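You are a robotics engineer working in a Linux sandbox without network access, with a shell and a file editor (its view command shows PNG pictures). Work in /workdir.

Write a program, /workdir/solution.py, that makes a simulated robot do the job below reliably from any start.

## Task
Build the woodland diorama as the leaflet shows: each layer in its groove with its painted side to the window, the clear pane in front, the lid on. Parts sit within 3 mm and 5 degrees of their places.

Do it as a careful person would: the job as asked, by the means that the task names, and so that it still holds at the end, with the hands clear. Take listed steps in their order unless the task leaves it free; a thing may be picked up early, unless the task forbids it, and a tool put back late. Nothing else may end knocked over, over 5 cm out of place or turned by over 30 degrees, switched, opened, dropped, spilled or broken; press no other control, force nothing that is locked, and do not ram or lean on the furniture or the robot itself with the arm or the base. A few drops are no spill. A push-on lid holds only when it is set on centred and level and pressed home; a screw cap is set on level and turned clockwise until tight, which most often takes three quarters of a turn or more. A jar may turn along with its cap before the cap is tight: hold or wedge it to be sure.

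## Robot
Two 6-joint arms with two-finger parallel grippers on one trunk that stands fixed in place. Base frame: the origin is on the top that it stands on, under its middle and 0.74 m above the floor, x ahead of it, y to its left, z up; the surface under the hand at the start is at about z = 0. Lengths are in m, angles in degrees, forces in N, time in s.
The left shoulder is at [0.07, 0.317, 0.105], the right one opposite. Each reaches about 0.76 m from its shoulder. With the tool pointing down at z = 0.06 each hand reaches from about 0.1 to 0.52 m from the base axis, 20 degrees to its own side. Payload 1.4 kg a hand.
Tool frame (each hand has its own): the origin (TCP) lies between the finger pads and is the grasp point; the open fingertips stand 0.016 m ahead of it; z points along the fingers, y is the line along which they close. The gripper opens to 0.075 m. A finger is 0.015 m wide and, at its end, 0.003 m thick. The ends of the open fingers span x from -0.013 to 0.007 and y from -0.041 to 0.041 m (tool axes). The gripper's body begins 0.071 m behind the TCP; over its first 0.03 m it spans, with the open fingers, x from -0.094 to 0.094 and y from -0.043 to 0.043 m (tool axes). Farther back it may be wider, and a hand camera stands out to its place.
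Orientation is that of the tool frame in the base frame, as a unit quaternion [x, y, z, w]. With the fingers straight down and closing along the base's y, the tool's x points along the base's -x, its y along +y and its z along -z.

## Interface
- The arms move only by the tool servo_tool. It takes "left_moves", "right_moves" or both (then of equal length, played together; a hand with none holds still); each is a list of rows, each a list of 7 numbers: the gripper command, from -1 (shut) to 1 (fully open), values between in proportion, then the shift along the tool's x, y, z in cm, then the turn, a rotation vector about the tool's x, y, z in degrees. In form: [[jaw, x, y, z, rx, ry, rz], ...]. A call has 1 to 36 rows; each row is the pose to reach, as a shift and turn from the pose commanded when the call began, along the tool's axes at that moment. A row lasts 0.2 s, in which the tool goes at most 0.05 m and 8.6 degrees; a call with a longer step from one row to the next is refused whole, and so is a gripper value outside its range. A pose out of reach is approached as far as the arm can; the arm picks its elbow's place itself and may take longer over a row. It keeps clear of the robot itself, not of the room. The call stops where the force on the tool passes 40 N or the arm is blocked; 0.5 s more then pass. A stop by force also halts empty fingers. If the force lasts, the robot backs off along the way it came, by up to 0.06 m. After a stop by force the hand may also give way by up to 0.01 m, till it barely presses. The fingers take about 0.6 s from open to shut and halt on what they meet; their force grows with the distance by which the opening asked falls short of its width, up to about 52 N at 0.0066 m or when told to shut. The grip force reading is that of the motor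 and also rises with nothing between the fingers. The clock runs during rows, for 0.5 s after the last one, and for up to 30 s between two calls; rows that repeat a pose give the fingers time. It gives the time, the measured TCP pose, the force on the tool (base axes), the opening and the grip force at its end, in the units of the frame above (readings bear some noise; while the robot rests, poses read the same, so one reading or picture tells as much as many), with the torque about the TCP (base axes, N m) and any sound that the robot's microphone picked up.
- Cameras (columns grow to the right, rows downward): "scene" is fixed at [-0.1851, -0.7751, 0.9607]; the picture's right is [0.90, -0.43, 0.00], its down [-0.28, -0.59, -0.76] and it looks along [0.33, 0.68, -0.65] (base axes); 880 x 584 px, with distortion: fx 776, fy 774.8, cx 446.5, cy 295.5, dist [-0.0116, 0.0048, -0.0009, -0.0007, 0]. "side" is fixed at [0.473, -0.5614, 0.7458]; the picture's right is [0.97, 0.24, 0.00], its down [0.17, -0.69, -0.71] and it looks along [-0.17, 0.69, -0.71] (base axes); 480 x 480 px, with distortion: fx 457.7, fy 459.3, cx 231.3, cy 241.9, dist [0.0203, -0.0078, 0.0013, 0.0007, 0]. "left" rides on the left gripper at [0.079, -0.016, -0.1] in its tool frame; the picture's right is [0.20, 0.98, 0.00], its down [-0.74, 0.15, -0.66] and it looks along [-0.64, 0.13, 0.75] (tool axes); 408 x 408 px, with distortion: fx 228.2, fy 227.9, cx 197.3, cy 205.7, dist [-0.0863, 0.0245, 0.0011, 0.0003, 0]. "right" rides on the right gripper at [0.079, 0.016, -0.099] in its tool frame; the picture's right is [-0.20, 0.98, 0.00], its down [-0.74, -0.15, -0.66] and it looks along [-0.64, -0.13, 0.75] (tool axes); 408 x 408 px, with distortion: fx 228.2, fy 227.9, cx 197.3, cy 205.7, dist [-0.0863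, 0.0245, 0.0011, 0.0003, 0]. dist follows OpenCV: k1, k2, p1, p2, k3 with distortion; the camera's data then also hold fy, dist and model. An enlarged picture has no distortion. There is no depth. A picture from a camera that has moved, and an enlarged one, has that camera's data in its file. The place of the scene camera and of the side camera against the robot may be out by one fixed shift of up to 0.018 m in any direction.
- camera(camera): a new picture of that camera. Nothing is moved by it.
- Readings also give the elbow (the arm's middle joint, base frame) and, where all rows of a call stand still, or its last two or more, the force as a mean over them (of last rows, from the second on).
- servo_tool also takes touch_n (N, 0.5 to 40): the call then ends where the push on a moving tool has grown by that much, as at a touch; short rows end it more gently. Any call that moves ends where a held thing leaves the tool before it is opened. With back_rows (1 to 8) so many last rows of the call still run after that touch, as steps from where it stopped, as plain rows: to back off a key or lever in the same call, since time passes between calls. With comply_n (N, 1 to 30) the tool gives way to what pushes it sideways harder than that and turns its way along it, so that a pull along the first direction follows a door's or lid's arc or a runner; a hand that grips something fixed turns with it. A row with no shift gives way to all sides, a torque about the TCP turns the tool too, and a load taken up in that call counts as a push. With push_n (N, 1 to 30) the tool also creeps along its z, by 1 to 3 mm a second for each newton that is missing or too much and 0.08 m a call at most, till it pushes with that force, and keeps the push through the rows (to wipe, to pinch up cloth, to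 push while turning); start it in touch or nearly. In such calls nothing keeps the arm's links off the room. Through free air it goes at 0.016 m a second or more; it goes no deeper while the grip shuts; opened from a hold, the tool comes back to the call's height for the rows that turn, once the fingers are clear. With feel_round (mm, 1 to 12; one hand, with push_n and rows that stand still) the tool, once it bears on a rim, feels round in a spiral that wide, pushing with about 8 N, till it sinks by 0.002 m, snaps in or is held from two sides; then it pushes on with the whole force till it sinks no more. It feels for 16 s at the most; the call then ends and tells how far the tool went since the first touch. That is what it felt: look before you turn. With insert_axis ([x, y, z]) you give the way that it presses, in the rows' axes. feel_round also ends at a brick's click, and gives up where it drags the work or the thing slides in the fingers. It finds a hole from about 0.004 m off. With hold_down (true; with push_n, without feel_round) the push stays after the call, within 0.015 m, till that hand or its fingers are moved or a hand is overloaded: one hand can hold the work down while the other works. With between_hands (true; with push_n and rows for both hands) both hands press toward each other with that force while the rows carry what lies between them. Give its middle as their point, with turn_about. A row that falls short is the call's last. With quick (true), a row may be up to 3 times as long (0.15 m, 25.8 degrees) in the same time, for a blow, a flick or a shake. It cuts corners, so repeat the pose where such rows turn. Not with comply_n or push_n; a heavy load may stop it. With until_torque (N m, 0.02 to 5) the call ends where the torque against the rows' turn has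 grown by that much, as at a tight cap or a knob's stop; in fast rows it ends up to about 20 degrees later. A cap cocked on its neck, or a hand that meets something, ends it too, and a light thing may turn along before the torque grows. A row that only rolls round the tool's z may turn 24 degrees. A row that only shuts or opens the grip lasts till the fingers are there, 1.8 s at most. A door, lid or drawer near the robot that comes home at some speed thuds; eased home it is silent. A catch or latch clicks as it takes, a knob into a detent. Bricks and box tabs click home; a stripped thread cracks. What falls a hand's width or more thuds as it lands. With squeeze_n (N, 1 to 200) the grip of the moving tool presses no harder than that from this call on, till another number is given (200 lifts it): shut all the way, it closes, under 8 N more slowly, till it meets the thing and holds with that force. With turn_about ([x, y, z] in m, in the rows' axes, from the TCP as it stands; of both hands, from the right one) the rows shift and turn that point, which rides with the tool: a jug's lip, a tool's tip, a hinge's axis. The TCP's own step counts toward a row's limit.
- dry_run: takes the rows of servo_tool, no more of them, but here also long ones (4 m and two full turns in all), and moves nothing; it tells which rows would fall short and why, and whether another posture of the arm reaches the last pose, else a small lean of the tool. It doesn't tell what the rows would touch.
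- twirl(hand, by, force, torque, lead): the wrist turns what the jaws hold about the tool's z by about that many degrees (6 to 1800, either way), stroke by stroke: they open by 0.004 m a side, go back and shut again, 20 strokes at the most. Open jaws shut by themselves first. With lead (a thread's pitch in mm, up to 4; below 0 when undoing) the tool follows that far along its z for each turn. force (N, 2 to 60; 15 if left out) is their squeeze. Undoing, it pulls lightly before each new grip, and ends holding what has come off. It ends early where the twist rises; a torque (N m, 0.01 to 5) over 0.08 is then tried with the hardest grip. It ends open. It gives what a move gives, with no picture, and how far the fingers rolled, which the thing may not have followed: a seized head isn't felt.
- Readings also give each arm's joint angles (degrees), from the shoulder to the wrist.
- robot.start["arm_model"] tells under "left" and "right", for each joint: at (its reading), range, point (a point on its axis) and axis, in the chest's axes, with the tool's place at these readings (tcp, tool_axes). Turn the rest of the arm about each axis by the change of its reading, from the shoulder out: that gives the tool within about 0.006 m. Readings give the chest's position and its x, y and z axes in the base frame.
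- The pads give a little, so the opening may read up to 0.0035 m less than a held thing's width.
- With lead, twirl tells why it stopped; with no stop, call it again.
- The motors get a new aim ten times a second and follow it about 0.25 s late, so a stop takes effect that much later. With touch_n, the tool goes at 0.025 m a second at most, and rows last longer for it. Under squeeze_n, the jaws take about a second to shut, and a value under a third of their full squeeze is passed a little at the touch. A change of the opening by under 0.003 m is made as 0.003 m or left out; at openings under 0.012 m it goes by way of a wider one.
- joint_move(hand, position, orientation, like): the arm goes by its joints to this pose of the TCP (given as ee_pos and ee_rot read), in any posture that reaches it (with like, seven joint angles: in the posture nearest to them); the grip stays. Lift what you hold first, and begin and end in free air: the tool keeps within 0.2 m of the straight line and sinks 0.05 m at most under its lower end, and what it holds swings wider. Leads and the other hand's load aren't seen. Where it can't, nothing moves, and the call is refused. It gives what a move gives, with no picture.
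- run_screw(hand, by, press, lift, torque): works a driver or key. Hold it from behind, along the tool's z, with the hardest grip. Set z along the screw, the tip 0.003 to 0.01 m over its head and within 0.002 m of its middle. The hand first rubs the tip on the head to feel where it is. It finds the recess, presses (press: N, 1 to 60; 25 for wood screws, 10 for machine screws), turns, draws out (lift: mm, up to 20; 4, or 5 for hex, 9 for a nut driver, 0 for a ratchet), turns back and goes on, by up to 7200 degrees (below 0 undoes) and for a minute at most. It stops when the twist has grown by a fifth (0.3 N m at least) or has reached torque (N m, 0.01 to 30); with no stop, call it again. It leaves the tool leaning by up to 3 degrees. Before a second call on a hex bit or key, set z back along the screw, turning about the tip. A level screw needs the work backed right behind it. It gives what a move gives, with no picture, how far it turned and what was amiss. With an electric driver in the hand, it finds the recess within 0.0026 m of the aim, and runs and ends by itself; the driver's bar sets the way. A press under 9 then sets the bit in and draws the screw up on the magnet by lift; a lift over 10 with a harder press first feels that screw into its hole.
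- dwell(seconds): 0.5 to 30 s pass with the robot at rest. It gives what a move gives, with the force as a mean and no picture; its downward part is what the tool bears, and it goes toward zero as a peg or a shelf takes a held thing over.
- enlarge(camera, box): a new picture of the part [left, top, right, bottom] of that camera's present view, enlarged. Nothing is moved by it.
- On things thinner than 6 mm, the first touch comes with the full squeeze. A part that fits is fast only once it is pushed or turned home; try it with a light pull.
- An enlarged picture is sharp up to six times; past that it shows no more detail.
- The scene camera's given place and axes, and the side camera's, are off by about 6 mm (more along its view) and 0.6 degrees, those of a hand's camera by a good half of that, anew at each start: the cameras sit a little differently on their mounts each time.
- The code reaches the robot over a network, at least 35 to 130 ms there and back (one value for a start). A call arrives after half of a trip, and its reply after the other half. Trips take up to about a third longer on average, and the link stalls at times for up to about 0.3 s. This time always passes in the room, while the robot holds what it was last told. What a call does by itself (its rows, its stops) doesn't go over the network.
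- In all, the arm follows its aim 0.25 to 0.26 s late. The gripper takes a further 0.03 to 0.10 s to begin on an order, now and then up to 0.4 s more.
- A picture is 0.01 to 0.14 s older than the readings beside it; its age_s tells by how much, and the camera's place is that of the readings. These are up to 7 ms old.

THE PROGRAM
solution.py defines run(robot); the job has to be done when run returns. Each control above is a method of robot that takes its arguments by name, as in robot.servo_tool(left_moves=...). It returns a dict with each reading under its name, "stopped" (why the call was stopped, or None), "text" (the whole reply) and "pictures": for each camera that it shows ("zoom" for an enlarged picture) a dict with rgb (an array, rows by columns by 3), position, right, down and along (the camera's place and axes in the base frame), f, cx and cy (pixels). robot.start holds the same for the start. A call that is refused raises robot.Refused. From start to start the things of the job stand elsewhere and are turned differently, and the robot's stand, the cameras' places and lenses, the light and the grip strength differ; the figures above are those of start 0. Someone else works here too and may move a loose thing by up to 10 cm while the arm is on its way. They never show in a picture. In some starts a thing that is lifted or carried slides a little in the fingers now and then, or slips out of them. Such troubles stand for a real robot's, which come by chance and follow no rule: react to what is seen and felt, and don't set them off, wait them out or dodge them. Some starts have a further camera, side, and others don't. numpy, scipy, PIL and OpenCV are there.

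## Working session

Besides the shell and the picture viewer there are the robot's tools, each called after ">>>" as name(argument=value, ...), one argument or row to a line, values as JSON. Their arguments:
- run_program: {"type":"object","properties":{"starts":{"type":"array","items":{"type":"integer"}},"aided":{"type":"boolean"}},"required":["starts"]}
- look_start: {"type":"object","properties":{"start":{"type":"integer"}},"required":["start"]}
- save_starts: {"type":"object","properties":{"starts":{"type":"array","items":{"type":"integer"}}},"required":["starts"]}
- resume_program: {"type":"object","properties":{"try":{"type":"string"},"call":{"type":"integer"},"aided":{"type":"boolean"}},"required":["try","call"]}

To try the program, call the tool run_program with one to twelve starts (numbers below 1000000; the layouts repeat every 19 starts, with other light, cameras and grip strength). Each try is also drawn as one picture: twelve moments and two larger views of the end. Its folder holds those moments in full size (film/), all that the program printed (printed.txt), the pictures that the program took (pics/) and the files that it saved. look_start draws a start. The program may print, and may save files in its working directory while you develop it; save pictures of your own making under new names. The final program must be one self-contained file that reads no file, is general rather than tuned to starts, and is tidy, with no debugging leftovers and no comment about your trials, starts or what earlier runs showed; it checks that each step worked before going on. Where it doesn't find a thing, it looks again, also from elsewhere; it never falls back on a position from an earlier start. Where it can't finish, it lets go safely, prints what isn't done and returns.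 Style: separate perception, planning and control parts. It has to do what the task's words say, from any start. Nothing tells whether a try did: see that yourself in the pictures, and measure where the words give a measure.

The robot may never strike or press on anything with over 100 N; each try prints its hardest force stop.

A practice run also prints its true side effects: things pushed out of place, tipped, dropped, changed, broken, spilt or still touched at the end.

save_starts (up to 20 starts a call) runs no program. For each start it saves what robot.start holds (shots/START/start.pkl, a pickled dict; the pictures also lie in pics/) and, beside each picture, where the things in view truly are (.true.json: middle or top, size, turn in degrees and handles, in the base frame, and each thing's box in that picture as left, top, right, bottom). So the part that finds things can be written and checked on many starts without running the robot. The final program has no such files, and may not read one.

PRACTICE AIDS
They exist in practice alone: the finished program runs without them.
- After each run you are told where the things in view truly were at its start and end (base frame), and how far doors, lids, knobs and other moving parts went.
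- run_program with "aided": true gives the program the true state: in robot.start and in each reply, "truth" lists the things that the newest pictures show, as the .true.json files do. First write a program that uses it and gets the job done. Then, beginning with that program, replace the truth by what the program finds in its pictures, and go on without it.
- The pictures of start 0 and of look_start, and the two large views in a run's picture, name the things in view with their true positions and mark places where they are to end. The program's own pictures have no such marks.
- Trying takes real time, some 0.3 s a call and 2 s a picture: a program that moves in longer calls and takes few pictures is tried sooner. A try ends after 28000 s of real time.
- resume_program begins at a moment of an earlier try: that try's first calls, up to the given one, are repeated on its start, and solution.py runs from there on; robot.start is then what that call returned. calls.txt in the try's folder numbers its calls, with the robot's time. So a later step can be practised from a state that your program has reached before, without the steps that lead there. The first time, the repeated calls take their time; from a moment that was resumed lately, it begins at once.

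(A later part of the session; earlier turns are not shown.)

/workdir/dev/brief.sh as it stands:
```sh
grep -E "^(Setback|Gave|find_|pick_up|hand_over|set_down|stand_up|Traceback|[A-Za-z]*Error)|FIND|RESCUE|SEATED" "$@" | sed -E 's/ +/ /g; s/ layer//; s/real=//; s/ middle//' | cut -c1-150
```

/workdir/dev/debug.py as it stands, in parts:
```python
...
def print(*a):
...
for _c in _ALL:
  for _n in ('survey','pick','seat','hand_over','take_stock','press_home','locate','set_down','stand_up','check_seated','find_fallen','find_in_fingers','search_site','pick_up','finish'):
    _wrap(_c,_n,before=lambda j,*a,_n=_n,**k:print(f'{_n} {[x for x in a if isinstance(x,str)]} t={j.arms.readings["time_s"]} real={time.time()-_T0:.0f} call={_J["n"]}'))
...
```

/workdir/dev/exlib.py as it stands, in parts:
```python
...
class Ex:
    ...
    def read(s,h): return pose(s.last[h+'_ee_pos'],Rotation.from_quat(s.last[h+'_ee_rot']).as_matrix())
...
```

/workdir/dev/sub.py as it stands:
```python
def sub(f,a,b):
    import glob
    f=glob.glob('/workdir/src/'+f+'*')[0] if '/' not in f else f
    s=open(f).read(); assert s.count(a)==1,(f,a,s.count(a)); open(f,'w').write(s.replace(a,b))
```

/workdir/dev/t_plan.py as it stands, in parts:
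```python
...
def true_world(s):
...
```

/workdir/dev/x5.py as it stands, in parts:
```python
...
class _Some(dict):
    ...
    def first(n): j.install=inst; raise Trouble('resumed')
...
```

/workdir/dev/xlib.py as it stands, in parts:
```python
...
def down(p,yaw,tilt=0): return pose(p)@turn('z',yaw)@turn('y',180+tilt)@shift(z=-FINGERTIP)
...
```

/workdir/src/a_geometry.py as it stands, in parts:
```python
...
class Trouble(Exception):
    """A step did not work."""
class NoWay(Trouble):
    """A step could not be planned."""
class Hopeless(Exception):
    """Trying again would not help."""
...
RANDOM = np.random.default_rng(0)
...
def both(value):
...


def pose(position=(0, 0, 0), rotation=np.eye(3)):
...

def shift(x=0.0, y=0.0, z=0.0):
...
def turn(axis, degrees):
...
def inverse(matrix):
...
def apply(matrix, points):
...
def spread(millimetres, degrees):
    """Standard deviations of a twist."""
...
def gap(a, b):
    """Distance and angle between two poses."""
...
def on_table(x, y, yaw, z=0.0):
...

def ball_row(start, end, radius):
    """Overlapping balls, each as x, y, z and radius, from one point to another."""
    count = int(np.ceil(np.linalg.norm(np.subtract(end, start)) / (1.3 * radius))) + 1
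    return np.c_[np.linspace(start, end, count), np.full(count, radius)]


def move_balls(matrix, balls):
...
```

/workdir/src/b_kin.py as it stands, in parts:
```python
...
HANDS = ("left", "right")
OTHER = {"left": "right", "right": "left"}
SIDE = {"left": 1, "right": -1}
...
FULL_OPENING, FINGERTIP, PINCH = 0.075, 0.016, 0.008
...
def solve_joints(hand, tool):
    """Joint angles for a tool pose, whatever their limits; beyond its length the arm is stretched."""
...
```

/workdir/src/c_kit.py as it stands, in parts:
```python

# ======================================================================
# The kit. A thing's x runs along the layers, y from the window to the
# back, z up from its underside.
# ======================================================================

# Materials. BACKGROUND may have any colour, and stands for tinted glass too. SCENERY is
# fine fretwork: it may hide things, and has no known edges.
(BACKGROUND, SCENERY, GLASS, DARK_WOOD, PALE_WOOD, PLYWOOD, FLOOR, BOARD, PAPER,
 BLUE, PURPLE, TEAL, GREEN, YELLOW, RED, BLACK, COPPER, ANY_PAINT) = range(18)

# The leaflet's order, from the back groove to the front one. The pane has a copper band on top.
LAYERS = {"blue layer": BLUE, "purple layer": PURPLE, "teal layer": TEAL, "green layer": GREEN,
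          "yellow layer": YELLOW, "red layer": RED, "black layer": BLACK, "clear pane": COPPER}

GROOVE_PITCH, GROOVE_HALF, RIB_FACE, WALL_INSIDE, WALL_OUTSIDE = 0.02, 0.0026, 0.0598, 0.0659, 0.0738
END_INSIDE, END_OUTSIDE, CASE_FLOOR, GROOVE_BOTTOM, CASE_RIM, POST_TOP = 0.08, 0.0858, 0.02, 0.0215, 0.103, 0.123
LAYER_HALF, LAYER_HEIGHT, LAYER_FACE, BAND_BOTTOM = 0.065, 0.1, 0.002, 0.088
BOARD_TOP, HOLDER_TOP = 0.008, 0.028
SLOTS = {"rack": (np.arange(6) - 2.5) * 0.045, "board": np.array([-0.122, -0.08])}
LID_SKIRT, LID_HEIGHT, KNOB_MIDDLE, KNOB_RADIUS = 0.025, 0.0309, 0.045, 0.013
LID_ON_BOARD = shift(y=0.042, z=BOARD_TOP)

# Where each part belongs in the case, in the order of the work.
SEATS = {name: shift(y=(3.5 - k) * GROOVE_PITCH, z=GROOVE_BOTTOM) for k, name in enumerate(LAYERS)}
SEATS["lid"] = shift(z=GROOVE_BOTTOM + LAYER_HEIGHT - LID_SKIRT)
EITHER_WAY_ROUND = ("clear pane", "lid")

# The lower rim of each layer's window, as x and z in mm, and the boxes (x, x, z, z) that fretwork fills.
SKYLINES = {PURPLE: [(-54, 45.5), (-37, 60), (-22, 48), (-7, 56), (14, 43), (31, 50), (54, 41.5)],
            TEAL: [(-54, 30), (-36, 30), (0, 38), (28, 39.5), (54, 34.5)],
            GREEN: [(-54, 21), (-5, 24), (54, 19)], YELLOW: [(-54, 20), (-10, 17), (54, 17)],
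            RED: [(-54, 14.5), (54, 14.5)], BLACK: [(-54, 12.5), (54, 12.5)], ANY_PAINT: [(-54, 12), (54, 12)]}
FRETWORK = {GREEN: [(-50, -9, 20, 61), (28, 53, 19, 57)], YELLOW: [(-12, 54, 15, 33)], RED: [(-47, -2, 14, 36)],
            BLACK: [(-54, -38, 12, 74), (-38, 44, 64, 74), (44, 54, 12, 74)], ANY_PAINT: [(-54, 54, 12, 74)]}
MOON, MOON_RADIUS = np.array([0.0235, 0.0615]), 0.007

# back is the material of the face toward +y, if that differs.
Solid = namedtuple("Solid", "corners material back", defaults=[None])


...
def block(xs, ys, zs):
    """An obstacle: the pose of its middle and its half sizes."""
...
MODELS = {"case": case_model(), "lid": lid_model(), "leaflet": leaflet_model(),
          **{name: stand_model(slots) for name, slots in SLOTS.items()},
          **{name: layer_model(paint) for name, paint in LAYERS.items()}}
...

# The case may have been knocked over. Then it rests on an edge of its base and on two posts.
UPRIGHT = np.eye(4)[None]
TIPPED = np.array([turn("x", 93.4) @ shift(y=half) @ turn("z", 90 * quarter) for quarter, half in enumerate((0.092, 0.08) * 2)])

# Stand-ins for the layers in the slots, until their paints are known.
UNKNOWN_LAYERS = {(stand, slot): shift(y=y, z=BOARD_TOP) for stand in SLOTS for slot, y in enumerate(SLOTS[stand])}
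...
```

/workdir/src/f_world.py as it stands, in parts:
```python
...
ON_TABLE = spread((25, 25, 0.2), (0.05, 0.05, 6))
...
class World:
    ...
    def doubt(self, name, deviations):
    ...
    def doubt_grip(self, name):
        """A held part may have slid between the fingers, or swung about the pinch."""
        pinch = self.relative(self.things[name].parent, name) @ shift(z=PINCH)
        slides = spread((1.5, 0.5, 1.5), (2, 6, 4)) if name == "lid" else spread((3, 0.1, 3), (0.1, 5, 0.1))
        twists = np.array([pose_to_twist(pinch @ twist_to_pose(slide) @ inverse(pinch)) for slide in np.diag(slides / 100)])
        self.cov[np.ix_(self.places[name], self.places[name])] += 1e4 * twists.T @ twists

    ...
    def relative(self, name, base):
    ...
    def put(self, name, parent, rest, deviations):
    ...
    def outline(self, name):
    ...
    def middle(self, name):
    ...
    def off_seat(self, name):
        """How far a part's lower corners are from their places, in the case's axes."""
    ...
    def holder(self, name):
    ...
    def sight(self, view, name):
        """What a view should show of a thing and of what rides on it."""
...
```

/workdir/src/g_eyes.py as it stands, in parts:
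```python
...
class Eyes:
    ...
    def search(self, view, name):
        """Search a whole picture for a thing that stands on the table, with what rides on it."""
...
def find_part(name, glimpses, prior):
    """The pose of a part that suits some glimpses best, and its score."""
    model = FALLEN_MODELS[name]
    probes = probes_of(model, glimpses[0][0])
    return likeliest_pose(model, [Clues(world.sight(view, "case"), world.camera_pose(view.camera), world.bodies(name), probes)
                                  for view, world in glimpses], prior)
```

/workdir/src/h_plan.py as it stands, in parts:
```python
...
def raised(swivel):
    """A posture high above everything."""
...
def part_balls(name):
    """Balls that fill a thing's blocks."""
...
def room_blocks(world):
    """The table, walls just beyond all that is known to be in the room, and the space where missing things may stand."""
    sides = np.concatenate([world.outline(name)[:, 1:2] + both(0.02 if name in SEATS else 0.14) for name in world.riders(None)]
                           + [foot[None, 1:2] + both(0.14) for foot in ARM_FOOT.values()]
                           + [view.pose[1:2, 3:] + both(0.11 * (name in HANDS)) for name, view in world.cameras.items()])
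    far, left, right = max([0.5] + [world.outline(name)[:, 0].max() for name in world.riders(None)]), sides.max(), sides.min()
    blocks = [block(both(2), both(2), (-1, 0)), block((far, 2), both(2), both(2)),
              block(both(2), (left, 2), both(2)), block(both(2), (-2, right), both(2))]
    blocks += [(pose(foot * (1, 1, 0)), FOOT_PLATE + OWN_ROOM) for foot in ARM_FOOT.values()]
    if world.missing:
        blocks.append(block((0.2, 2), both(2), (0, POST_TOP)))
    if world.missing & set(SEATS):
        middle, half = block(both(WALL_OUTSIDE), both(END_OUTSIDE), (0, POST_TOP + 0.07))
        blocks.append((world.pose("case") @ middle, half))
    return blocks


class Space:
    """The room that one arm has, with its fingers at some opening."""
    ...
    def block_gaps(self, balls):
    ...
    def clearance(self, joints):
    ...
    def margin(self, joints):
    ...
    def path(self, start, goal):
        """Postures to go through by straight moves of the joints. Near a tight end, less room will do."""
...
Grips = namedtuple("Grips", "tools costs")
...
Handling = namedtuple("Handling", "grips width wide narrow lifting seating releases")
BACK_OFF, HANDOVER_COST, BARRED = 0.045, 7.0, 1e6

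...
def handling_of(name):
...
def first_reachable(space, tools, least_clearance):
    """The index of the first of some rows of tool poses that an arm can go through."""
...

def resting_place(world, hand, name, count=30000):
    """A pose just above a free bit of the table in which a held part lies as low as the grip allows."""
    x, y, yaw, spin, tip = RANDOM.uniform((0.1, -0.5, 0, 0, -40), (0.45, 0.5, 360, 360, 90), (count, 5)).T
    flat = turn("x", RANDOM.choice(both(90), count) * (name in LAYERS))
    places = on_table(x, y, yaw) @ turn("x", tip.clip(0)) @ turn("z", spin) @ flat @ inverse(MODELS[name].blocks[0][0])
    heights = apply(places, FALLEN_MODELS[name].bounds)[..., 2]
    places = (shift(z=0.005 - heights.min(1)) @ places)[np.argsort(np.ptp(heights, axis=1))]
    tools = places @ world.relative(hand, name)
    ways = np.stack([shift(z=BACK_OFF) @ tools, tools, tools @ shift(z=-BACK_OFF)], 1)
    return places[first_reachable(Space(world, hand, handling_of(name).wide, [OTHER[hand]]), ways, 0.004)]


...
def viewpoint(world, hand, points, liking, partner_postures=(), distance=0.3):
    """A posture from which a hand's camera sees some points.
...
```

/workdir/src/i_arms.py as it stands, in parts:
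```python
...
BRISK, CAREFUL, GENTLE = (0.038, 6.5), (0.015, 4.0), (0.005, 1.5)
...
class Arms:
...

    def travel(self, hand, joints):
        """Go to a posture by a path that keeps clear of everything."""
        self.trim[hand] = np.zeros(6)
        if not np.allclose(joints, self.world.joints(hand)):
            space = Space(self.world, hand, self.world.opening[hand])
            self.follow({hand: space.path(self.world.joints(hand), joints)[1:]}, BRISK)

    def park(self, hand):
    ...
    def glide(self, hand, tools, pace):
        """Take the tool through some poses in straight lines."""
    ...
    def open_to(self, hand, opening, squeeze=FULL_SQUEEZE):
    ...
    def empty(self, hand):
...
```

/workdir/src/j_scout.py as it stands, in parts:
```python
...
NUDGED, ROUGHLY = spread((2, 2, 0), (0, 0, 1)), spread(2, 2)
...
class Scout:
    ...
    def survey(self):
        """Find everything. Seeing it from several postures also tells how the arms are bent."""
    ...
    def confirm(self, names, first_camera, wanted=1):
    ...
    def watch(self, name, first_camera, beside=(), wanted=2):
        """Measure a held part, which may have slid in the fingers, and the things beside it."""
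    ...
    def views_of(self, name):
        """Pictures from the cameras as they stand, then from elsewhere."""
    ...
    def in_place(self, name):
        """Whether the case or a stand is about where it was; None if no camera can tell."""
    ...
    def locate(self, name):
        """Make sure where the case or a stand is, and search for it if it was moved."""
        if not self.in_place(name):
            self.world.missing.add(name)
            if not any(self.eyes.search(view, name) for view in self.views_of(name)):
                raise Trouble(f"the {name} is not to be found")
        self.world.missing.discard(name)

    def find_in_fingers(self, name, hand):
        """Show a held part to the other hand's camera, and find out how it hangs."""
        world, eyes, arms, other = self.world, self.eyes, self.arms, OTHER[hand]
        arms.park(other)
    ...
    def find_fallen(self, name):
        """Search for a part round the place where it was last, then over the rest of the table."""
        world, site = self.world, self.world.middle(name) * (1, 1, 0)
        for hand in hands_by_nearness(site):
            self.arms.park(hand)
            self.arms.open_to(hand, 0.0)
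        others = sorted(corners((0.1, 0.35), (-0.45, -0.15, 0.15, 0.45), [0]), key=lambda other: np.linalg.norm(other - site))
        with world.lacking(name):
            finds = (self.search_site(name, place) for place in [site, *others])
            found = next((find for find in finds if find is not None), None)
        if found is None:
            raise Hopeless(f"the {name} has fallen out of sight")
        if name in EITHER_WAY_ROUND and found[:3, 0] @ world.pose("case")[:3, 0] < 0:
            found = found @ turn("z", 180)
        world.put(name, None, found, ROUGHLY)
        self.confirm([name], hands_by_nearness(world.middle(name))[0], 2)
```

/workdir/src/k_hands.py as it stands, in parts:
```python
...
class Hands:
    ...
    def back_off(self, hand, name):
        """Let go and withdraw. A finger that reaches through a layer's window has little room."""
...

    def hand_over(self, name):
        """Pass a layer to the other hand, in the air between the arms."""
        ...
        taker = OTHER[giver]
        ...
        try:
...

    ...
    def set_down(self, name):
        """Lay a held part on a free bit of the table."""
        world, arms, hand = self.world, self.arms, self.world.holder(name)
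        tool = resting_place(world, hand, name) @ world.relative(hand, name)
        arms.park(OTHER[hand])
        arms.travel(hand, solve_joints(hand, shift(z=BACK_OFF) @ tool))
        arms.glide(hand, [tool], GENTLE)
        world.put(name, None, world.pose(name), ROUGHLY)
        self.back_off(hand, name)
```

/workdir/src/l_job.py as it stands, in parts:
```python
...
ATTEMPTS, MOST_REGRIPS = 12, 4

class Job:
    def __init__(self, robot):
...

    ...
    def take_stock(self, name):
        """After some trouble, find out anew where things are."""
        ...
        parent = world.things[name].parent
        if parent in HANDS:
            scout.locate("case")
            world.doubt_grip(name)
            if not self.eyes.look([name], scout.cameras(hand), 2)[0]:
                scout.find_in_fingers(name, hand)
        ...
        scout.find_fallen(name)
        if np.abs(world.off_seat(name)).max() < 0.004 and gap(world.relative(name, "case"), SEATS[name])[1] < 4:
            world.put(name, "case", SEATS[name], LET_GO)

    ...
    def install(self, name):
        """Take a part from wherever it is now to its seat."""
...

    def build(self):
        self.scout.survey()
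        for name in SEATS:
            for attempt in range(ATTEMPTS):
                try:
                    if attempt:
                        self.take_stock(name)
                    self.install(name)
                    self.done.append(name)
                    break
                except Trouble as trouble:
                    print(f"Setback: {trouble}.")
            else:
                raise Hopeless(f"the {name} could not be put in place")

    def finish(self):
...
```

```bash
cd /workdir/dev && export OMP_NUM_THREADS=1 OPENBLAS_NUM_THREADS=1 && python3 - <<'EOF'
from sub import sub
sub('c_','''# The case may have been knocked over. Then it rests on an edge of its base and on two posts.
UPRIGHT = np.eye(4)[None]
TIPPED = np.array([turn("x", 93.4) @ shift(y=half) @ turn("z", 90 * quarter) for quarter, half in enumerate((0.092, 0.08) * 2)])

''','')
sub('g_','world.sight(view, "case")','world.sight(view, "rack")')
sub('h_p','''        blocks.append(block((0.2, 2), both(2), (0, POST_TOP)))''','''        blocks.append(block((0.2, 2), both(2), (0, POST_TOP if "case" in world.things else 2 * END_OUTSIDE)))''')
sub('j_','''        if world.missing:
            raise Trouble("not found''','''        if world.missing == {"case"}:
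            world.put("case", None, between_stands(world), ON_TABLE)
            self.find_fallen("case")
        if world.missing:
            raise Trouble("not found''')
sub('j_','''        if not self.in_place(name):
            self.world.missing.add(name)
            if not any(self.eyes.search(view, name) for view in self.views_of(name)):
                raise Trouble(f"the {name} is not to be found")
        self.world.missing.discard(name)
''','''        if not self.in_place(name):
            self.find_standing(name)
        self.world.missing.discard(name)

    def find_standing(self, name):
        self.world.missing.add(name)
        if not any(self.eyes.search(view, name) for view in self.views_of(name)):
            raise Trouble(f"the {name} is not to be found")
''')
open('/workdir/src/h_upright.py','w').write('''

# ======================================================================
# Planning: standing the case up if it has been knocked over
# ======================================================================

CASE_OPENING, CASE_LIFT = 0.045, 0.07


def between_stands(world):
    """The place for the case: within reach of both hands, with its window to the robot."""
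    return on_table(0.3, np.mean([world.middle(stand)[1] for stand in SLOTS]), -90)


def case_grips():
    """Deep pinches on the rim of a side wall or of the back wall, the best first."""
    quarter, offset, flip, tilt = np.array(list(product((-1, 0, 1), np.arange(-2, 3) * GROOVE_PITCH, (0, 180),
                                                        range(-50, 51, 10)))).T
    walls = np.where(quarter, RIB_FACE + WALL_OUTSIDE, END_INSIDE + END_OUTSIDE) / 2
    tools = (turn("z", 90 * quarter) @ shift(offset, walls, CASE_RIM - 0.022) @ turn("z", flip) @ turn("y", 180 + tilt)
             @ shift(z=-PINCH))
    return tools[np.argsort(60 * np.abs(offset) + (tilt / 30) ** 2 + 2 * (quarter == 0))]


def plan_righting(world):
    """A hand, the tool's pose on the case, and a free place to stand it."""
    moves = RANDOM.normal(0, (0.04, 0.03, 12), (300, 3))
    places = between_stands(world) @ on_table(*moves[np.argsort(np.square(moves / moves.std(0)).sum(1))].T)
    footprint = part_balls("case") * (1.25, 1.25, 1, 1) + (0, 0, 0.002, 0)
    places = places[Space(world, "left", 0.0, ["case"]).block_gaps(move_balls(places, footprint)) > 0.001]
    for tool, hand in product(case_grips(), HANDS):
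        taking, setting = world.pose("case") @ tool, places @ tool
        ways = np.stack(np.broadcast_arrays(shift(z=CASE_LIFT) @ taking, shift(z=CASE_LIFT) @ setting, setting,
                                            setting @ shift(z=-BACK_OFF)), 1)
        with suppress(NoWay):
            first_reachable(Space(world, hand, CASE_OPENING, [OTHER[hand]]), taking @ shift(z=[[-CASE_LIFT, 0]]), 0.003)
            return hand, tool, places[first_reachable(Space(world, hand, CASE_OPENING, ["case", OTHER[hand]]), ways, 0.01)]
    raise NoWay("no grip stands the case up")
''')
sub('k_','''    def hand_over(self, name):''','''    def stand_case_up(self):
        """Take the case by a wall, turn it upright in the air and set it down."""
        world, scout, arms = self.world, self.scout, self.arms
        hand, tool, place = plan_righting(world)
        arms.park(OTHER[hand])
        arms.open_to(hand, CASE_OPENING)
        arms.travel(hand, solve_joints(hand, world.pose("case") @ tool @ shift(z=-CASE_LIFT)))
        world.doubt("case", ROUGHLY)
        scout.confirm(["case"], hand, 2)
        try:
            arms.glide(hand, world.pose("case") @ tool @ shift(z=[-CASE_LIFT, 0]), CAREFUL)
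            arms.open_to(hand, 0.0)
            if arms.empty(hand):
                raise Trouble("the fingers missed the case")
            world.put("case", hand, world.relative("case", hand), ROUGHLY)
            arms.glide(hand, [shift(z=CASE_LIFT) @ world.pose(hand)], GENTLE)
            try:
                arms.travel(hand, solve_joints(hand, shift(z=CASE_LIFT) @ place @ tool), CAREFUL)
            except NoWay:
                place = shift(z=-CASE_LIFT) @ world.pose("case")
            arms.glide(hand, [place @ tool], GENTLE)
        finally:
            world.put("case", None, world.pose("case"), ROUGHLY)
            arms.open_to(hand, CASE_OPENING)
            arms.glide(hand, [world.pose(hand) @ shift(z=-BACK_OFF)], CAREFUL)
        arms.park(hand)

    def hand_over(self, name):''')
sub('i_','def travel(self, hand, joints):','def travel(self, hand, joints, pace=BRISK):')
sub('i_','joints)[1:]}, BRISK)','joints)[1:]}, pace)')
sub('l_','''    def build(self):
        self.scout.survey()
        for name in SEATS:
            for attempt in range(ATTEMPTS):
                try:
                    if attempt:
                        self.take_stock(name)
                    self.install(name)
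                    self.done.append(name)
                    break
                except Trouble as trouble:
                    print(f"Setback: {trouble}.")
            else:
                raise Hopeless(f"the {name} could not be put in place")
''','''    def stand_up(self, name):
        if self.world.pose(name)[2, 2] < 0.999:
            self.hands.stand_case_up()
            self.scout.find_standing(name)
        elif not self.world.level(name):
            self.scout.find_standing(name)

    def build(self):
        self.scout.survey()
        persist("case", self.stand_up, self.scout.find_fallen)
        for name in SEATS:
            persist(name, self.install, self.take_stock)
            self.done.append(name)
''')
sub('l_','''        elif not self.world.level(name):
            self.scout.find_standing(name)
''','')
sub('l_','''class Job:''','''def persist(name, step, recover):
    """Try a step on a thing until it works, recovering from each setback."""
    for attempt in range(ATTEMPTS):
        try:
            if attempt:
                recover(name)
            return step(name)
        except Trouble as trouble:
            print(f"Setback: {trouble}.")
    raise Hopeless(f"the {name} could not be put in place")


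class Job:''')
EOF
sed -i "s/'stand_up',/'stand_case_up','find_standing',/" debug.py; sed -i 's/stand_up/stand_case/' brief.sh
cat > t_right.py <<'EOF'
from t_plan import *
TIP=[turn("x", 93.7) @ shift(y=half,z=-.019) @ turn("z", 90 * q) for q, half in enumerate((0.092, 0.08) * 2)]
rg=np.random.default_rng(1)
for s in [4]+list(range(19))*int(sys.argv[1]):
    w=true_world(s); w.missing=set()
    for h in HANDS: w.motors[h]=raised(SIDE[h]*10)
    for k in range(999):
        q=rg.integers(4); yaw=rg.uniform(0,360); m=w.middle('case')[:2]+rg.normal(0,.06,2) if s!=4 else 0
        if s==4: q,yaw,m=3,-30,np.array([.396,-.097])
        P=turn('z',yaw)@TIP[q]; P=shift(*(m-apply(P,MODELS['case'].middle)[:2]))@P
        if Space(w,'left',0.,['case']).block_gaps(move_balls(shift(z=.003)@P,part_balls('case')))>.001 and .2<m[0]<.43 or s==4: break
    w.put('case',None,P,np.zeros(6)); t0=time.time()
    try:
        h,t,pl=plan_righting(w); o=f'{h} pinch {(apply(t,[0,0,PINCH])*1000).round()} tilt {np.degrees(np.arccos(-t[2,2])):.0f} z {apply(P@t,[0,0,0])[2]:.2f} to {pl[:2,3].round(2)}'
        w.put('case',h,inverse(t),np.zeros(6)); o+=f' path {len(Space(w,h,.014).path(solve_joints(h,shift(z=CASE_LIFT)@P@t),solve_joints(h,shift(z=CASE_LIFT)@pl@t)))}'
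    except NoWay as e: o=str(e)
    print(s,q,m.round(2),f'opens to {np.degrees(np.arctan2(P[1,2],P[0,2])):.0f}',o,f'{time.time()-t0:.1f}s')
EOF
python3 t_right.py 1
```

```text
4 3 [ 0.4 -0.1] opens to -120 no grip stands the case up 1.0s
0 2 [0.28 0.2 ] opens to -38 no grip stands the case up 0.9s
1 3 [0.33 0.15] opens to -152 left pinch [ 0. 83. 81.] tilt 30 z 0.08 to [0.29 0.1 ] path 4 0.8s
2 1 [ 0.26 -0.23] opens to -80 no grip stands the case up 1.0s
3 3 [0.25 0.15] opens to -166 left pinch [20. 83. 81.] tilt 50 z 0.06 to [0.3  0.08] path 4 1.3s
4 3 [ 0.4 -0.1] opens to -120 no grip stands the case up 0.9s
5 1 [ 0.26 -0.21] opens to -17 no grip stands the case up 0.9s
6 2 [0.35 0.11] opens to 171 right pinch [-67.   0.  81.] tilt 20 z 0.09 to [0.28 0.04] path 2 0.3s
7 3 [ 0.3  -0.13] opens to -32 no grip stands the case up 1.0s
8 2 [0.37 0.  ] opens to -76 right pinch [-67.   0.  81.] tilt 30 z 0.09 to [0.27 0.05] path 4 0.5s
9 1 [ 0.27 -0.27] opens to 141 right pinch [20. 83. 81.] tilt 40 z 0.10 to [ 0.3  -0.21] path 3 2.3s
10 0 [0.32 0.13] opens to 4 no grip stands the case up 1.1s
11 2 [ 0.21 -0.18] opens to -179 no grip stands the case up 1.0s
12 2 [0.28 0.07] opens to 156 no grip stands the case up 1.0s
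13 3 [0.39 0.05] opens to -140 no grip stands the case up 1.0s
14 2 [0.34 0.05] opens to -87 no grip stands the case up 1.0s
15 1 [0.26 0.09] opens to -149 no grip stands the case up 0.9s
16 2 [0.29 0.14] opens to -160 left pinch [-67.   0.  81.] tilt 40 z 0.09 to [0.3  0.11] path 4 0.5s
17 2 [ 0.22 -0.26] opens to 84 left pinch [-67. -20.  81.] tilt 10 z 0.11 to [ 0.29 -0.1 ] path 3 1.0s
18 2 [ 0.33 -0.23] opens to -81 no grip stands the case up 0.9s
```

```bash
cd /workdir/dev && export OMP_NUM_THREADS=1 OPENBLAS_NUM_THREADS=1 && cat > t_r2.py <<'EOF'
from t_plan import *
TIP=[turn("x", 93.7) @ shift(y=half,z=-.019) @ turn("z", 90 * q) for q, half in enumerate((0.092, 0.08) * 2)]
w=true_world(4); w.missing=set()
P=turn('z',-30)@TIP[3]; P=shift(*(np.array([.396,-.097])-apply(P,MODELS['case'].middle)[:2]))@P; w.put('case',None,P,np.zeros(6)); print(P, w.pose('leaflet')[:3,3])
for t,h in product(case_grips(),HANDS):
    sp=Space(w,h,CASE_OPENING,[OTHER[h]]); q=solve_joints(h,P@t@shift(z=[-CASE_LIFT,0]))
    if sp.margin(q).min()>0 and sp.clearance(q).min()>-.004:
        q2=solve_joints(h,shift(z=[0,.07])@between_stands(w)@t)
        print(h,(apply(t,[0,0,PINCH])*1000).round(),t[:3,2].round(1),sp.margin(q).round(),(sp.clearance(q)*1000).round(),sp.margin(q2).round(),q2[0].round())
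EOF
python3 t_r2.py | head -40
```

```text
[[ 0.0323  0.866  -0.499   0.4267]
 [ 0.0559 -0.5    -0.8642 -0.0439]
 [-0.9979 -0.     -0.0645  0.0811]
 [ 0.      0.      0.      1.    ]] [ 0.55 -0.2   0.  ]
```

```bash
cd /workdir/dev && export OMP_NUM_THREADS=1 OPENBLAS_NUM_THREADS=1 && sed -i 's/ and sp.clearance(q).min()>-.004//' t_r2.py && python3 t_r2.py | sed -n 5,30p; grep -l leaflet ../shots/{4,23,42}/pics/*.true.json; python3 -c "
import json,glob
for f in glob.glob('/workdir/shots/23/pics/*.true.json')+glob.glob('/workdir/shots/42/pics/*.true.json'):
    for t in json.load(open(f))['things']:
        if 'leaflet' in t['name'] or 'case' in t['name']: print(t)
"
```

```text
right [ 0. 83. 81.] [ 0.2 -0.  -1. ] [ 9. 20.] [-18. -26.] [11. -6.] [ 33.  28.  81.  77.  -8. -56.]
right [ 0. 83. 81.] [ 0.3 -0.  -0.9] [16. 25.] [-0. -5.] [  5. -12.] [ 37.  34.  75.  83. -16. -52.]
right [ 0. 83. 81.] [ 0.5 -0.  -0.9] [25. 32.] [ 21. -11.] [ -2. -19.] [ 39.  41.  69.  90. -23. -47.]
right [20. 83. 81.] [ 0.2 -0.  -1. ] [ 9. 21.] [-27. -27.] [12. -4.] [ 31.  25.  85.  76.  -9. -59.]
right [-20.  83.  81.] [ 0.2 -0.  -1. ] [ 8. 20.] [-3. -6.] [ 9. -8.] [ 36.  30.  77.  79.  -8. -54.]
right [-20.  83.  81.] [ 0.3 -0.  -0.9] [16. 25.] [ 9. -8.] [  2. -15.] [ 39.  37.  70.  86. -15. -49.]
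right [20. 83. 81.] [ 0.3 -0.  -0.9] [16. 26.] [-10. -22.] [ 7. -9.] [ 34.  31.  80.  81. -16. -54.]
right [ 0. 83. 81.] [ 0.6 -0.  -0.8] [35. 40.] [ 19. -13.] [-10. -27.] [ 41.  48.  63.  98. -29. -41.]
right [20. 83. 81.] [ 0.5 -0.  -0.9] [26. 33.] [  6. -13.] [  1. -15.] [ 37.  37.  75.  87. -24. -49.]
right [-20.  83.  81.] [ 0.5 -0.  -0.9] [25. 32.] [ 21. -10.] [ -6. -24.] [ 41.  44.  63.  94. -22. -45.]
right [40. 83. 81.] [ 0.2 -0.  -1. ] [ 9. 21.] [-27. -27.] [14. -2.] [ 28.  23.  88.  74.  -9. -62.]
right [-40.  83.  81.] [ 0.2 -0.  -1. ] [ 8. 20.] [ 6. -4.] [  7. -11.] [ 38.  34.  72.  81.  -8. -52.]
right [ 0. 83. 81.] [ 0.8 -0.  -0.6] [45. 49.] [ 12. -13.] [-19. -35.] [ 43.  56.  56. 107. -34. -35.]
right [40. 83. 81.] [ 0.3 -0.  -0.9] [16. 26.] [-23. -27.] [ 9. -7.] [ 32.  28.  84.  79. -17. -57.]
right [-40.  83.  81.] [ 0.3 -0.  -0.9] [16. 25.] [23. -6.] [ -1. -20.] [ 41.  41.  64.  89. -15. -47.]
right [20. 83. 81.] [ 0.6 -0.  -0.8] [36. 40.] [ 21. -18.] [ -6. -22.] [ 39.  44.  69.  94. -30. -43.]
right [-20.  83.  81.] [ 0.6 -0.  -0.8] [35. 40.] [ 18. -10.] [-15. -33.] [ 43.  52.  55. 103. -28. -39.]
right [-67.  40.  81.] [ 0.   0.8 -0.6] [0. 6.] [  1. -39.] [-14. -14.] [  60.   -6.  145.   11.  -42. -132.]
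right [-40.  83.  81.] [ 0.5 -0.  -0.9] [25. 32.] [20. -6.] [-10. -31.] [ 43.  49.  55.  98. -21. -43.]
right [40. 83. 81.] [ 0.5 -0.  -0.9] [26. 33.] [ -0. -18.] [  3. -12.] [ 35.  34.  80.  85. -24. -51.]
right [-20.  83.  81.] [ 0.8 -0.  -0.6] [40. 48.] [ 13. -13.] [-24. -46.] [ 45.  61.  46. 112. -33. -33.]
right [20. 83. 81.] [ 0.8 -0.  -0.6] [45. 49.] [ 10. -16.] [-14. -29.] [ 41.  52.  64. 102. -35. -36.]
right [-40.  83.  81.] [ 0.6 -0.  -0.8] [35. 40.] [20. -8.] [-20. -43.] [ 45.  58.  45. 108. -27. -37.]
right [40. 83. 81.] [ 0.6 -0.  -0.8] [36. 41.] [ 21. -19.] [ -3. -18.] [ 37.  41.  75.  91. -31. -45.]
right [40. 83. 81.] [ 0.8 -0.  -0.6] [45. 49.] [  7. -34.] [-10. -24.] [ 39.  48.  71.  98. -37. -39.]
right [-40.  83.  81.] [ 0.8 -0.  -0.6] [35. 48.] [22. -6.] [-32. -49.] [ 47.  69.  32. 120. -32. -31.]
{'name': 'diorama case', 'centre': [0.396, -0.097, 0.082], 'size': [0.16, 0.184, 0.123], 'yaw': 99.0, 'tilt': 94, 'foot_top_z': [-0.007, 0.171], 'box': [242, 174, 334, 251]}
{'name': 'diorama case', 'centre': [0.396, -0.097, 0.082], 'size': [0.16, 0.184, 0.123], 'yaw': 99.0, 'tilt': 94, 'foot_top_z': [-0.007, 0.171], 'box': [270, 301, 433, 458]}
{'name': 'diorama case', 'centre': [0.396, -0.097, 0.082], 'size': [0.16, 0.184, 0.123], 'yaw': 99.0, 'tilt': 94, 'foot_top_z': [-0.007, 0.171]}
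{'name': 'diorama case', 'centre': [0.396, -0.097, 0.082], 'size': [0.16, 0.184, 0.123], 'yaw': 99.0, 'tilt': 94, 'foot_top_z': [-0.007, 0.171]}
{'name': 'diorama case', 'centre': [0.396, -0.097, 0.082], 'size': [0.16, 0.184, 0.123], 'yaw': 99.0, 'tilt': 94, 'foot_top_z': [-0.007, 0.171], 'box': [254, 163, 343, 247]}
{'name': 'diorama case', 'centre': [0.396, -0.097, 0.082], 'size': [0.16, 0.184, 0.123], 'yaw': 99.0, 'tilt': 94, 'foot_top_z': [-0.007, 0.171], 'box': [303, 172, 413, 336]}
{'name': 'diorama case', 'centre': [0.396, -0.097, 0.082], 'size': [0.16, 0.184, 0.123], 'yaw': 99.0, 'tilt': 94, 'foot_top_z': [-0.007, 0.171]}
{'name': 'diorama case', 'centre': [0.396, -0.097, 0.082], 'size': [0.16, 0.184, 0.123], 'yaw': 99.0, 'tilt': 94, 'foot_top_z': [-0.007, 0.171]}
```

```bash
cd /workdir/dev && export OMP_NUM_THREADS=1 OPENBLAS_NUM_THREADS=1 && python3 - <<'EOF'
from sub import sub
import re
open('/workdir/src/h_upright.py','w').write('''

# ======================================================================
# Planning: standing the case up if it has been knocked over
# ======================================================================

CASE_OPENING, CASE_LIFT = 0.032, 0.06


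def between_stands(world):
    """The place for the case: within reach of both hands, with its window to the robot."""
    return on_table(0.3, np.mean([world.middle(stand)[1] for stand in SLOTS]), -90)


def case_stands_well(world):
    placed = world.pose("case")
    return world.things["case"].parent is None and placed[2, 2] > 0.999 and placed[0, 1] > 0.7


def case_places(world, count=1500):
    """Free places where the case could stand, the best first, and their costs."""
    moves = RANDOM.normal(0, (0.05, 0.04, 50), (count, 3))
    costs = np.square(moves / (0.05, 0.04, 20)).clip(0, 6).sum(1) + HANDOVER_COST * (np.abs(moves[:, 2]) > 30)
    places, footprint = between_stands(world) @ on_table(*moves.T), part_balls("case") * (1.2, 1.2, 1, 1) + (0, 0, 0.002, 0)
    space = Space(world, "left", 0.0, ["case"])
    order = [index for index in np.argsort(costs) if space.block_gaps(move_balls(places[index], footprint)) > 0.001]
    return places[order], costs[order]


def case_grips(count=4000):
    """Deep pinches on the rim of a wall."""
    quarter, flip = RANDOM.integers(4, size=count), RANDOM.choice((0, 180), count)
    offset, tilt = RANDOM.uniform((-0.05, -70), (0.05, 70), (count, 2)).T
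    walls = np.where(quarter % 2, RIB_FACE + WALL_OUTSIDE, END_INSIDE + END_OUTSIDE) / 2
    tools = (turn("z", 90 * quarter) @ shift(offset, walls, CASE_RIM - 0.018) @ turn("z", flip) @ turn("y", 180 + tilt)
             @ shift(z=-PINCH))
    return Grips(tools, 60 * np.abs(offset) + (tilt / 40) ** 2 + np.array([1, 0, 8, 0])[quarter])


def setting_index(space, tools):
    """The first of some poses of the tool in which it can set something down and withdraw."""
    return first_reachable(space, np.stack([shift(z=BACK_OFF) @ tools, tools, tools @ shift(z=-BACK_OFF)], 1), 0.004)


def choose_case_grip(world):
    """The hand that should lift the case, and the tool's pose on it."""
    (places, place_costs), grips, options = case_places(world), case_grips(), []
    tools = world.pose("case") @ grips.tools
    for hand in HANDS:
        space, later = (Space(world, hand, CASE_OPENING, [OTHER[hand], *names]) for names in ([], ["case"]))
        joints = solve_joints(hand, np.stack([tools @ shift(z=-BACK_OFF), tools, shift(z=CASE_LIFT) @ tools], 1))
        for index in np.nonzero(space.margin(joints).min(1) > 6)[0]:
            if space.clearance(joints[index, :2]).min() > 0.004:
                with suppress(NoWay):
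                    cost = grips.costs[index] + place_costs[setting_index(later, places @ grips.tools[index])]
                    options.append((cost, hand, index))
    if not options:
        raise NoWay("no grip stands the case up")
    _, hand, index = min(options)
    return hand, grips.tools[index]
''')
s=open('/workdir/src/k_hands.py').read()
a=s.index('    def stand_case_up'); b=s.index('    def hand_over')
s=s[:a]+'''    def lift_case(self):
        world, scout, arms = self.world, self.scout, self.arms
        hand, tool = choose_case_grip(world)
        way = world.pose("case") @ tool @ shift(z=[-BACK_OFF, 0])
        arms.travel(OTHER[hand], viewpoint(world, OTHER[hand], world.outline("case"), lambda ways: ways[:, 2],
                                           solve_joints(hand, way), distance=0.45))
        arms.open_to(hand, CASE_OPENING)
        arms.travel(hand, solve_joints(hand, way[0]))
        world.doubt("case", ROUGHLY)
        scout.confirm(["case"], hand, 2)
        way = world.pose("case") @ tool @ shift(z=[-BACK_OFF, 0])
        try:
            arms.glide(hand, way, CAREFUL)
            arms.open_to(hand, 0.0)
            if arms.empty(hand):
                raise Trouble("the fingers missed the case")
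        except Trouble:
            self.back_off(hand, "case")
            raise
        world.put("case", hand, world.relative("case", hand), 3 * ROUGHLY)
        arms.glide(hand, [shift(z=CASE_LIFT) @ way[-1]], GENTLE)
        scout.watch("case", hand, wanted=3)

'''+s[b:]
open('/workdir/src/k_hands.py','w').write(s)
sub('h_p','''def resting_place(world, hand, name, count=30000):
    """A pose just above a free bit of the table in which a held part lies as low as the grip allows."""
''','''def setting_index(space, tools):
    """The first of some poses of the tool in which it can set something down and withdraw."""
    return first_reachable(space, np.stack([shift(z=BACK_OFF) @ tools, tools, tools @ shift(z=-BACK_OFF)], 1), 0.004)


def lying_places(name, count=30000):
    """Poses of a part just above the table, the lowest first."""
''')
sub('h_p','''    places = (shift(z=0.005 - heights.min(1)) @ places)[np.argsort(np.ptp(heights, axis=1))]
    tools = places @ world.relative(hand, name)
    ways = np.stack([shift(z=BACK_OFF) @ tools, tools, tools @ shift(z=-BACK_OFF)], 1)
    return places[first_reachable(Space(world, hand, handling_of(name).wide, [OTHER[hand]]), ways, 0.004)]
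''','''    return (shift(z=HOVER - heights.min(1)) @ places)[np.argsort(np.ptp(heights, axis=1))]
''')
sub('h_u','''def setting_index(space, tools):
    """The first of some poses of the tool in which it can set something down and withdraw."""
    return first_reachable(space, np.stack([shift(z=BACK_OFF) @ tools, tools, tools @ shift(z=-BACK_OFF)], 1), 0.004)


''','')
sub('h_p','BACK_OFF, HANDOVER_COST, BARRED = 0.045,','BACK_OFF, HOVER, HANDOVER_COST, BARRED = 0.045, 0.005,')
sub('h_u','''    places, footprint = between_stands(world) @ on_table(*moves.T), part_balls("case") * (1.2, 1.2, 1, 1) + (0, 0, 0.002, 0)''','''    places, footprint = between_stands(world) @ on_table(*moves.T, HOVER), part_balls("case") * (1.2, 1.2, 1, 1)''')
sub('h_u','footprint)) > 0.001]','footprint)) > 0.004]')
sub('k_','''        """Lay a held part on a free bit of the table."""
        world, arms, hand = self.world, self.arms, self.world.holder(name)
        tool = resting_place(world, hand, name) @ world.relative(hand, name)
        arms.park(OTHER[hand])
        arms.travel(hand, solve_joints(hand, shift(z=BACK_OFF) @ tool))
        arms.glide(hand, [tool], GENTLE)
''','''        """Stand the case, or lay a part, on a free bit of the table."""
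        world, arms, hand = self.world, self.arms, self.world.holder(name)
        tools = (case_places(world)[0] if name == "case" else lying_places(name)) @ world.relative(hand, name)
        tool = tools[setting_index(Space(world, hand, handling_of(name).wide, [OTHER[hand]]), tools)]
        arms.park(OTHER[hand])
        arms.travel(hand, solve_joints(hand, shift(z=BACK_OFF) @ tool), CAREFUL)
        arms.glide(hand, [shift(z=-HOVER) @ tool], GENTLE)
''')
sub('l_','''        if self.world.pose(name)[2, 2] < 0.999:
            self.hands.stand_case_up()
            self.scout.find_standing(name)
''','''        """Get the case upright, with its window toward the robot."""
        for _ in range(MOST_REGRIPS):
            if case_stands_well(self.world):
                return
            if not self.world.holder(name):
                self.hands.lift_case()
            self.hands.set_down(name)
            self.scout.find_fallen(name)
        raise Trouble("no grip has stood the case up")
''')
sub('l_','persist("case", self.stand_up, self.scout.find_fallen)','persist("case", self.stand_up, self.take_stock)')
sub('l_','''        if parent in HANDS:
            scout.locate("case")
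''','''        if parent in HANDS:
            if name != "case":
                scout.locate("case")
''')
sub('l_','''        if np.abs(world.off_seat(name)).max() < 0.004 and gap(world.relative(name, "case"), SEATS[name])[1] < 4:''','''        if name in SEATS and np.less(gap(world.relative(name, "case"), SEATS[name]), (0.005, 4)).all():''')
sub('j_','''        world.put(name, None, found, ROUGHLY)
        self.confirm([name], hands_by''','''        if name == "case" and found[2, 2] > 0.999:
            world.put(name, None, on_table(*found[:2, 3], heading(found)), ON_TABLE / 3)
        else:
            world.put(name, None, found, ROUGHLY)
        self.confirm([name], hands_by''')
sub('a_','''def ball_row(''','''def heading(matrix):
    return np.degrees(np.arctan2(matrix[1, 0], matrix[0, 0]))


def ball_row(''')
sub('f_','if name == "lid" else spread((3, 0.1, 3), (0.1, 5, 0.1))','if name not in LAYERS else spread((3, 0.1, 3), (0.1, 5, 0.1))')
EOF
grep -n "heading" ../src/*.py | cut -c1-80 | head -20
python3 - <<'EOF'
s=open('t_right.py').read()
s=s.replace("h,t,pl=plan_righting(w);","h,t=choose_case_grip(w); PL=case_places(w)[0]; pl=PL[setting_index(Space(w,h,.03,['case',OTHER[h]]),PL@t)];").replace("to {pl[:2,3].round(2)}","to {pl[:2,3].round(2)} {heading(pl):.0f}").replace("shift(z=CASE_LIFT)@pl","shift(z=BACK_OFF)@pl").replace("w.missing=set()","w.missing=set()\n    if s==4: w.put('leaflet',None,on_table(.575,-.2,-90),np.zeros(6))")
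open('t_right.py','w').write(s)
EOF
python3 t_right.py 1
```

```text
../src/a_geometry.py:115:def heading(matrix):
../src/e_edges.py:173:def template(members, heading, elevation):
../src/e_edges.py:180:    axes, steps = (turn("z", heading) @ turn("y", -elevati
../src/e_edges.py:227:    seen_from = lru_cache(maxsize=None)(lambda heading, el
../src/e_edges.py:228:    for heading, elevation in np.unique(angles, axis=0):
../src/e_edges.py:229:        group = (angles == (heading, elevation)).all(1)
../src/e_edges.py:231:            points, materials, weights = seen_from((headin
../src/j_scout.py:171:            world.put(name, None, on_table(*found[:2, 3], 
4 3 [ 0.4 -0.1] opens to -120 no grip stands the case up 0.4s
0 2 [0.28 0.2 ] opens to -38 right pinch [  2. -83.  85.] tilt 32 z 0.17 to [0.3  0.08] -90 path 4 1.6s
1 3 [0.33 0.15] opens to -152 left pinch [-0. 83. 85.] tilt 25 z 0.08 to [0.3  0.09] -89 path 4 2.8s
2 1 [ 0.26 -0.23] opens to -80 no grip stands the case up 0.2s
3 3 [0.25 0.15] opens to -166 left pinch [ 1. 83. 85.] tilt 45 z 0.08 to [0.3  0.08] -91 path 4 1.0s
4 3 [ 0.4 -0.1] opens to -120 no grip stands the case up 0.3s
5 1 [ 0.26 -0.21] opens to -17 no grip stands the case up 0.2s
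6 2 [0.35 0.11] opens to 171 right pinch [-67.  -1.  85.] tilt 38 z 0.09 to [0.3  0.08] -84 path 2 2.2s
7 3 [ 0.3  -0.13] opens to -32 no grip stands the case up 0.2s
8 2 [0.37 0.  ] opens to -76 right pinch [67. -2. 85.] tilt 37 z 0.09 to [0.3 0.1] -92 path 4 1.9s
9 1 [ 0.27 -0.27] opens to 141 right pinch [ 3. 83. 85.] tilt 46 z 0.08 to [ 0.3 -0.2] -92 path 3 1.9s
10 0 [0.32 0.13] opens to 4 no grip stands the case up 0.2s
11 2 [ 0.21 -0.18] opens to -179 left pinch [67.  4. 85.] tilt 48 z 0.09 to [ 0.28 -0.17] -112 path 4 0.8s
12 2 [0.28 0.07] opens to 156 left pinch [-67. -22.  85.] tilt 12 z 0.11 to [0.28 0.09] -78 path 2 0.8s
13 3 [0.39 0.05] opens to -140 left pinch [ -0. -83.  85.] tilt 39 z 0.08 to [0.31 0.1 ] -94 path 4 1.2s
14 2 [0.34 0.05] opens to -87 right pinch [  3. -83.  85.] tilt 10 z 0.17 to [0.3  0.07] -93 path 4 1.6s
15 1 [0.26 0.09] opens to -149 left pinch [-20. -83.  85.] tilt 47 z 0.06 to [0.3  0.09] 168 path 4 1.0s
16 2 [0.29 0.14] opens to -160 left pinch [-67.  -0.  85.] tilt 32 z 0.09 to [0.3  0.11] -87 path 4 2.1s
17 2 [ 0.22 -0.26] opens to 84 left pinch [-67. -11.  85.] tilt 14 z 0.10 to [ 0.3  -0.15] -89 path 4 1.8s
18 2 [ 0.33 -0.23] opens to -81 no grip stands the case up 0.2s
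```

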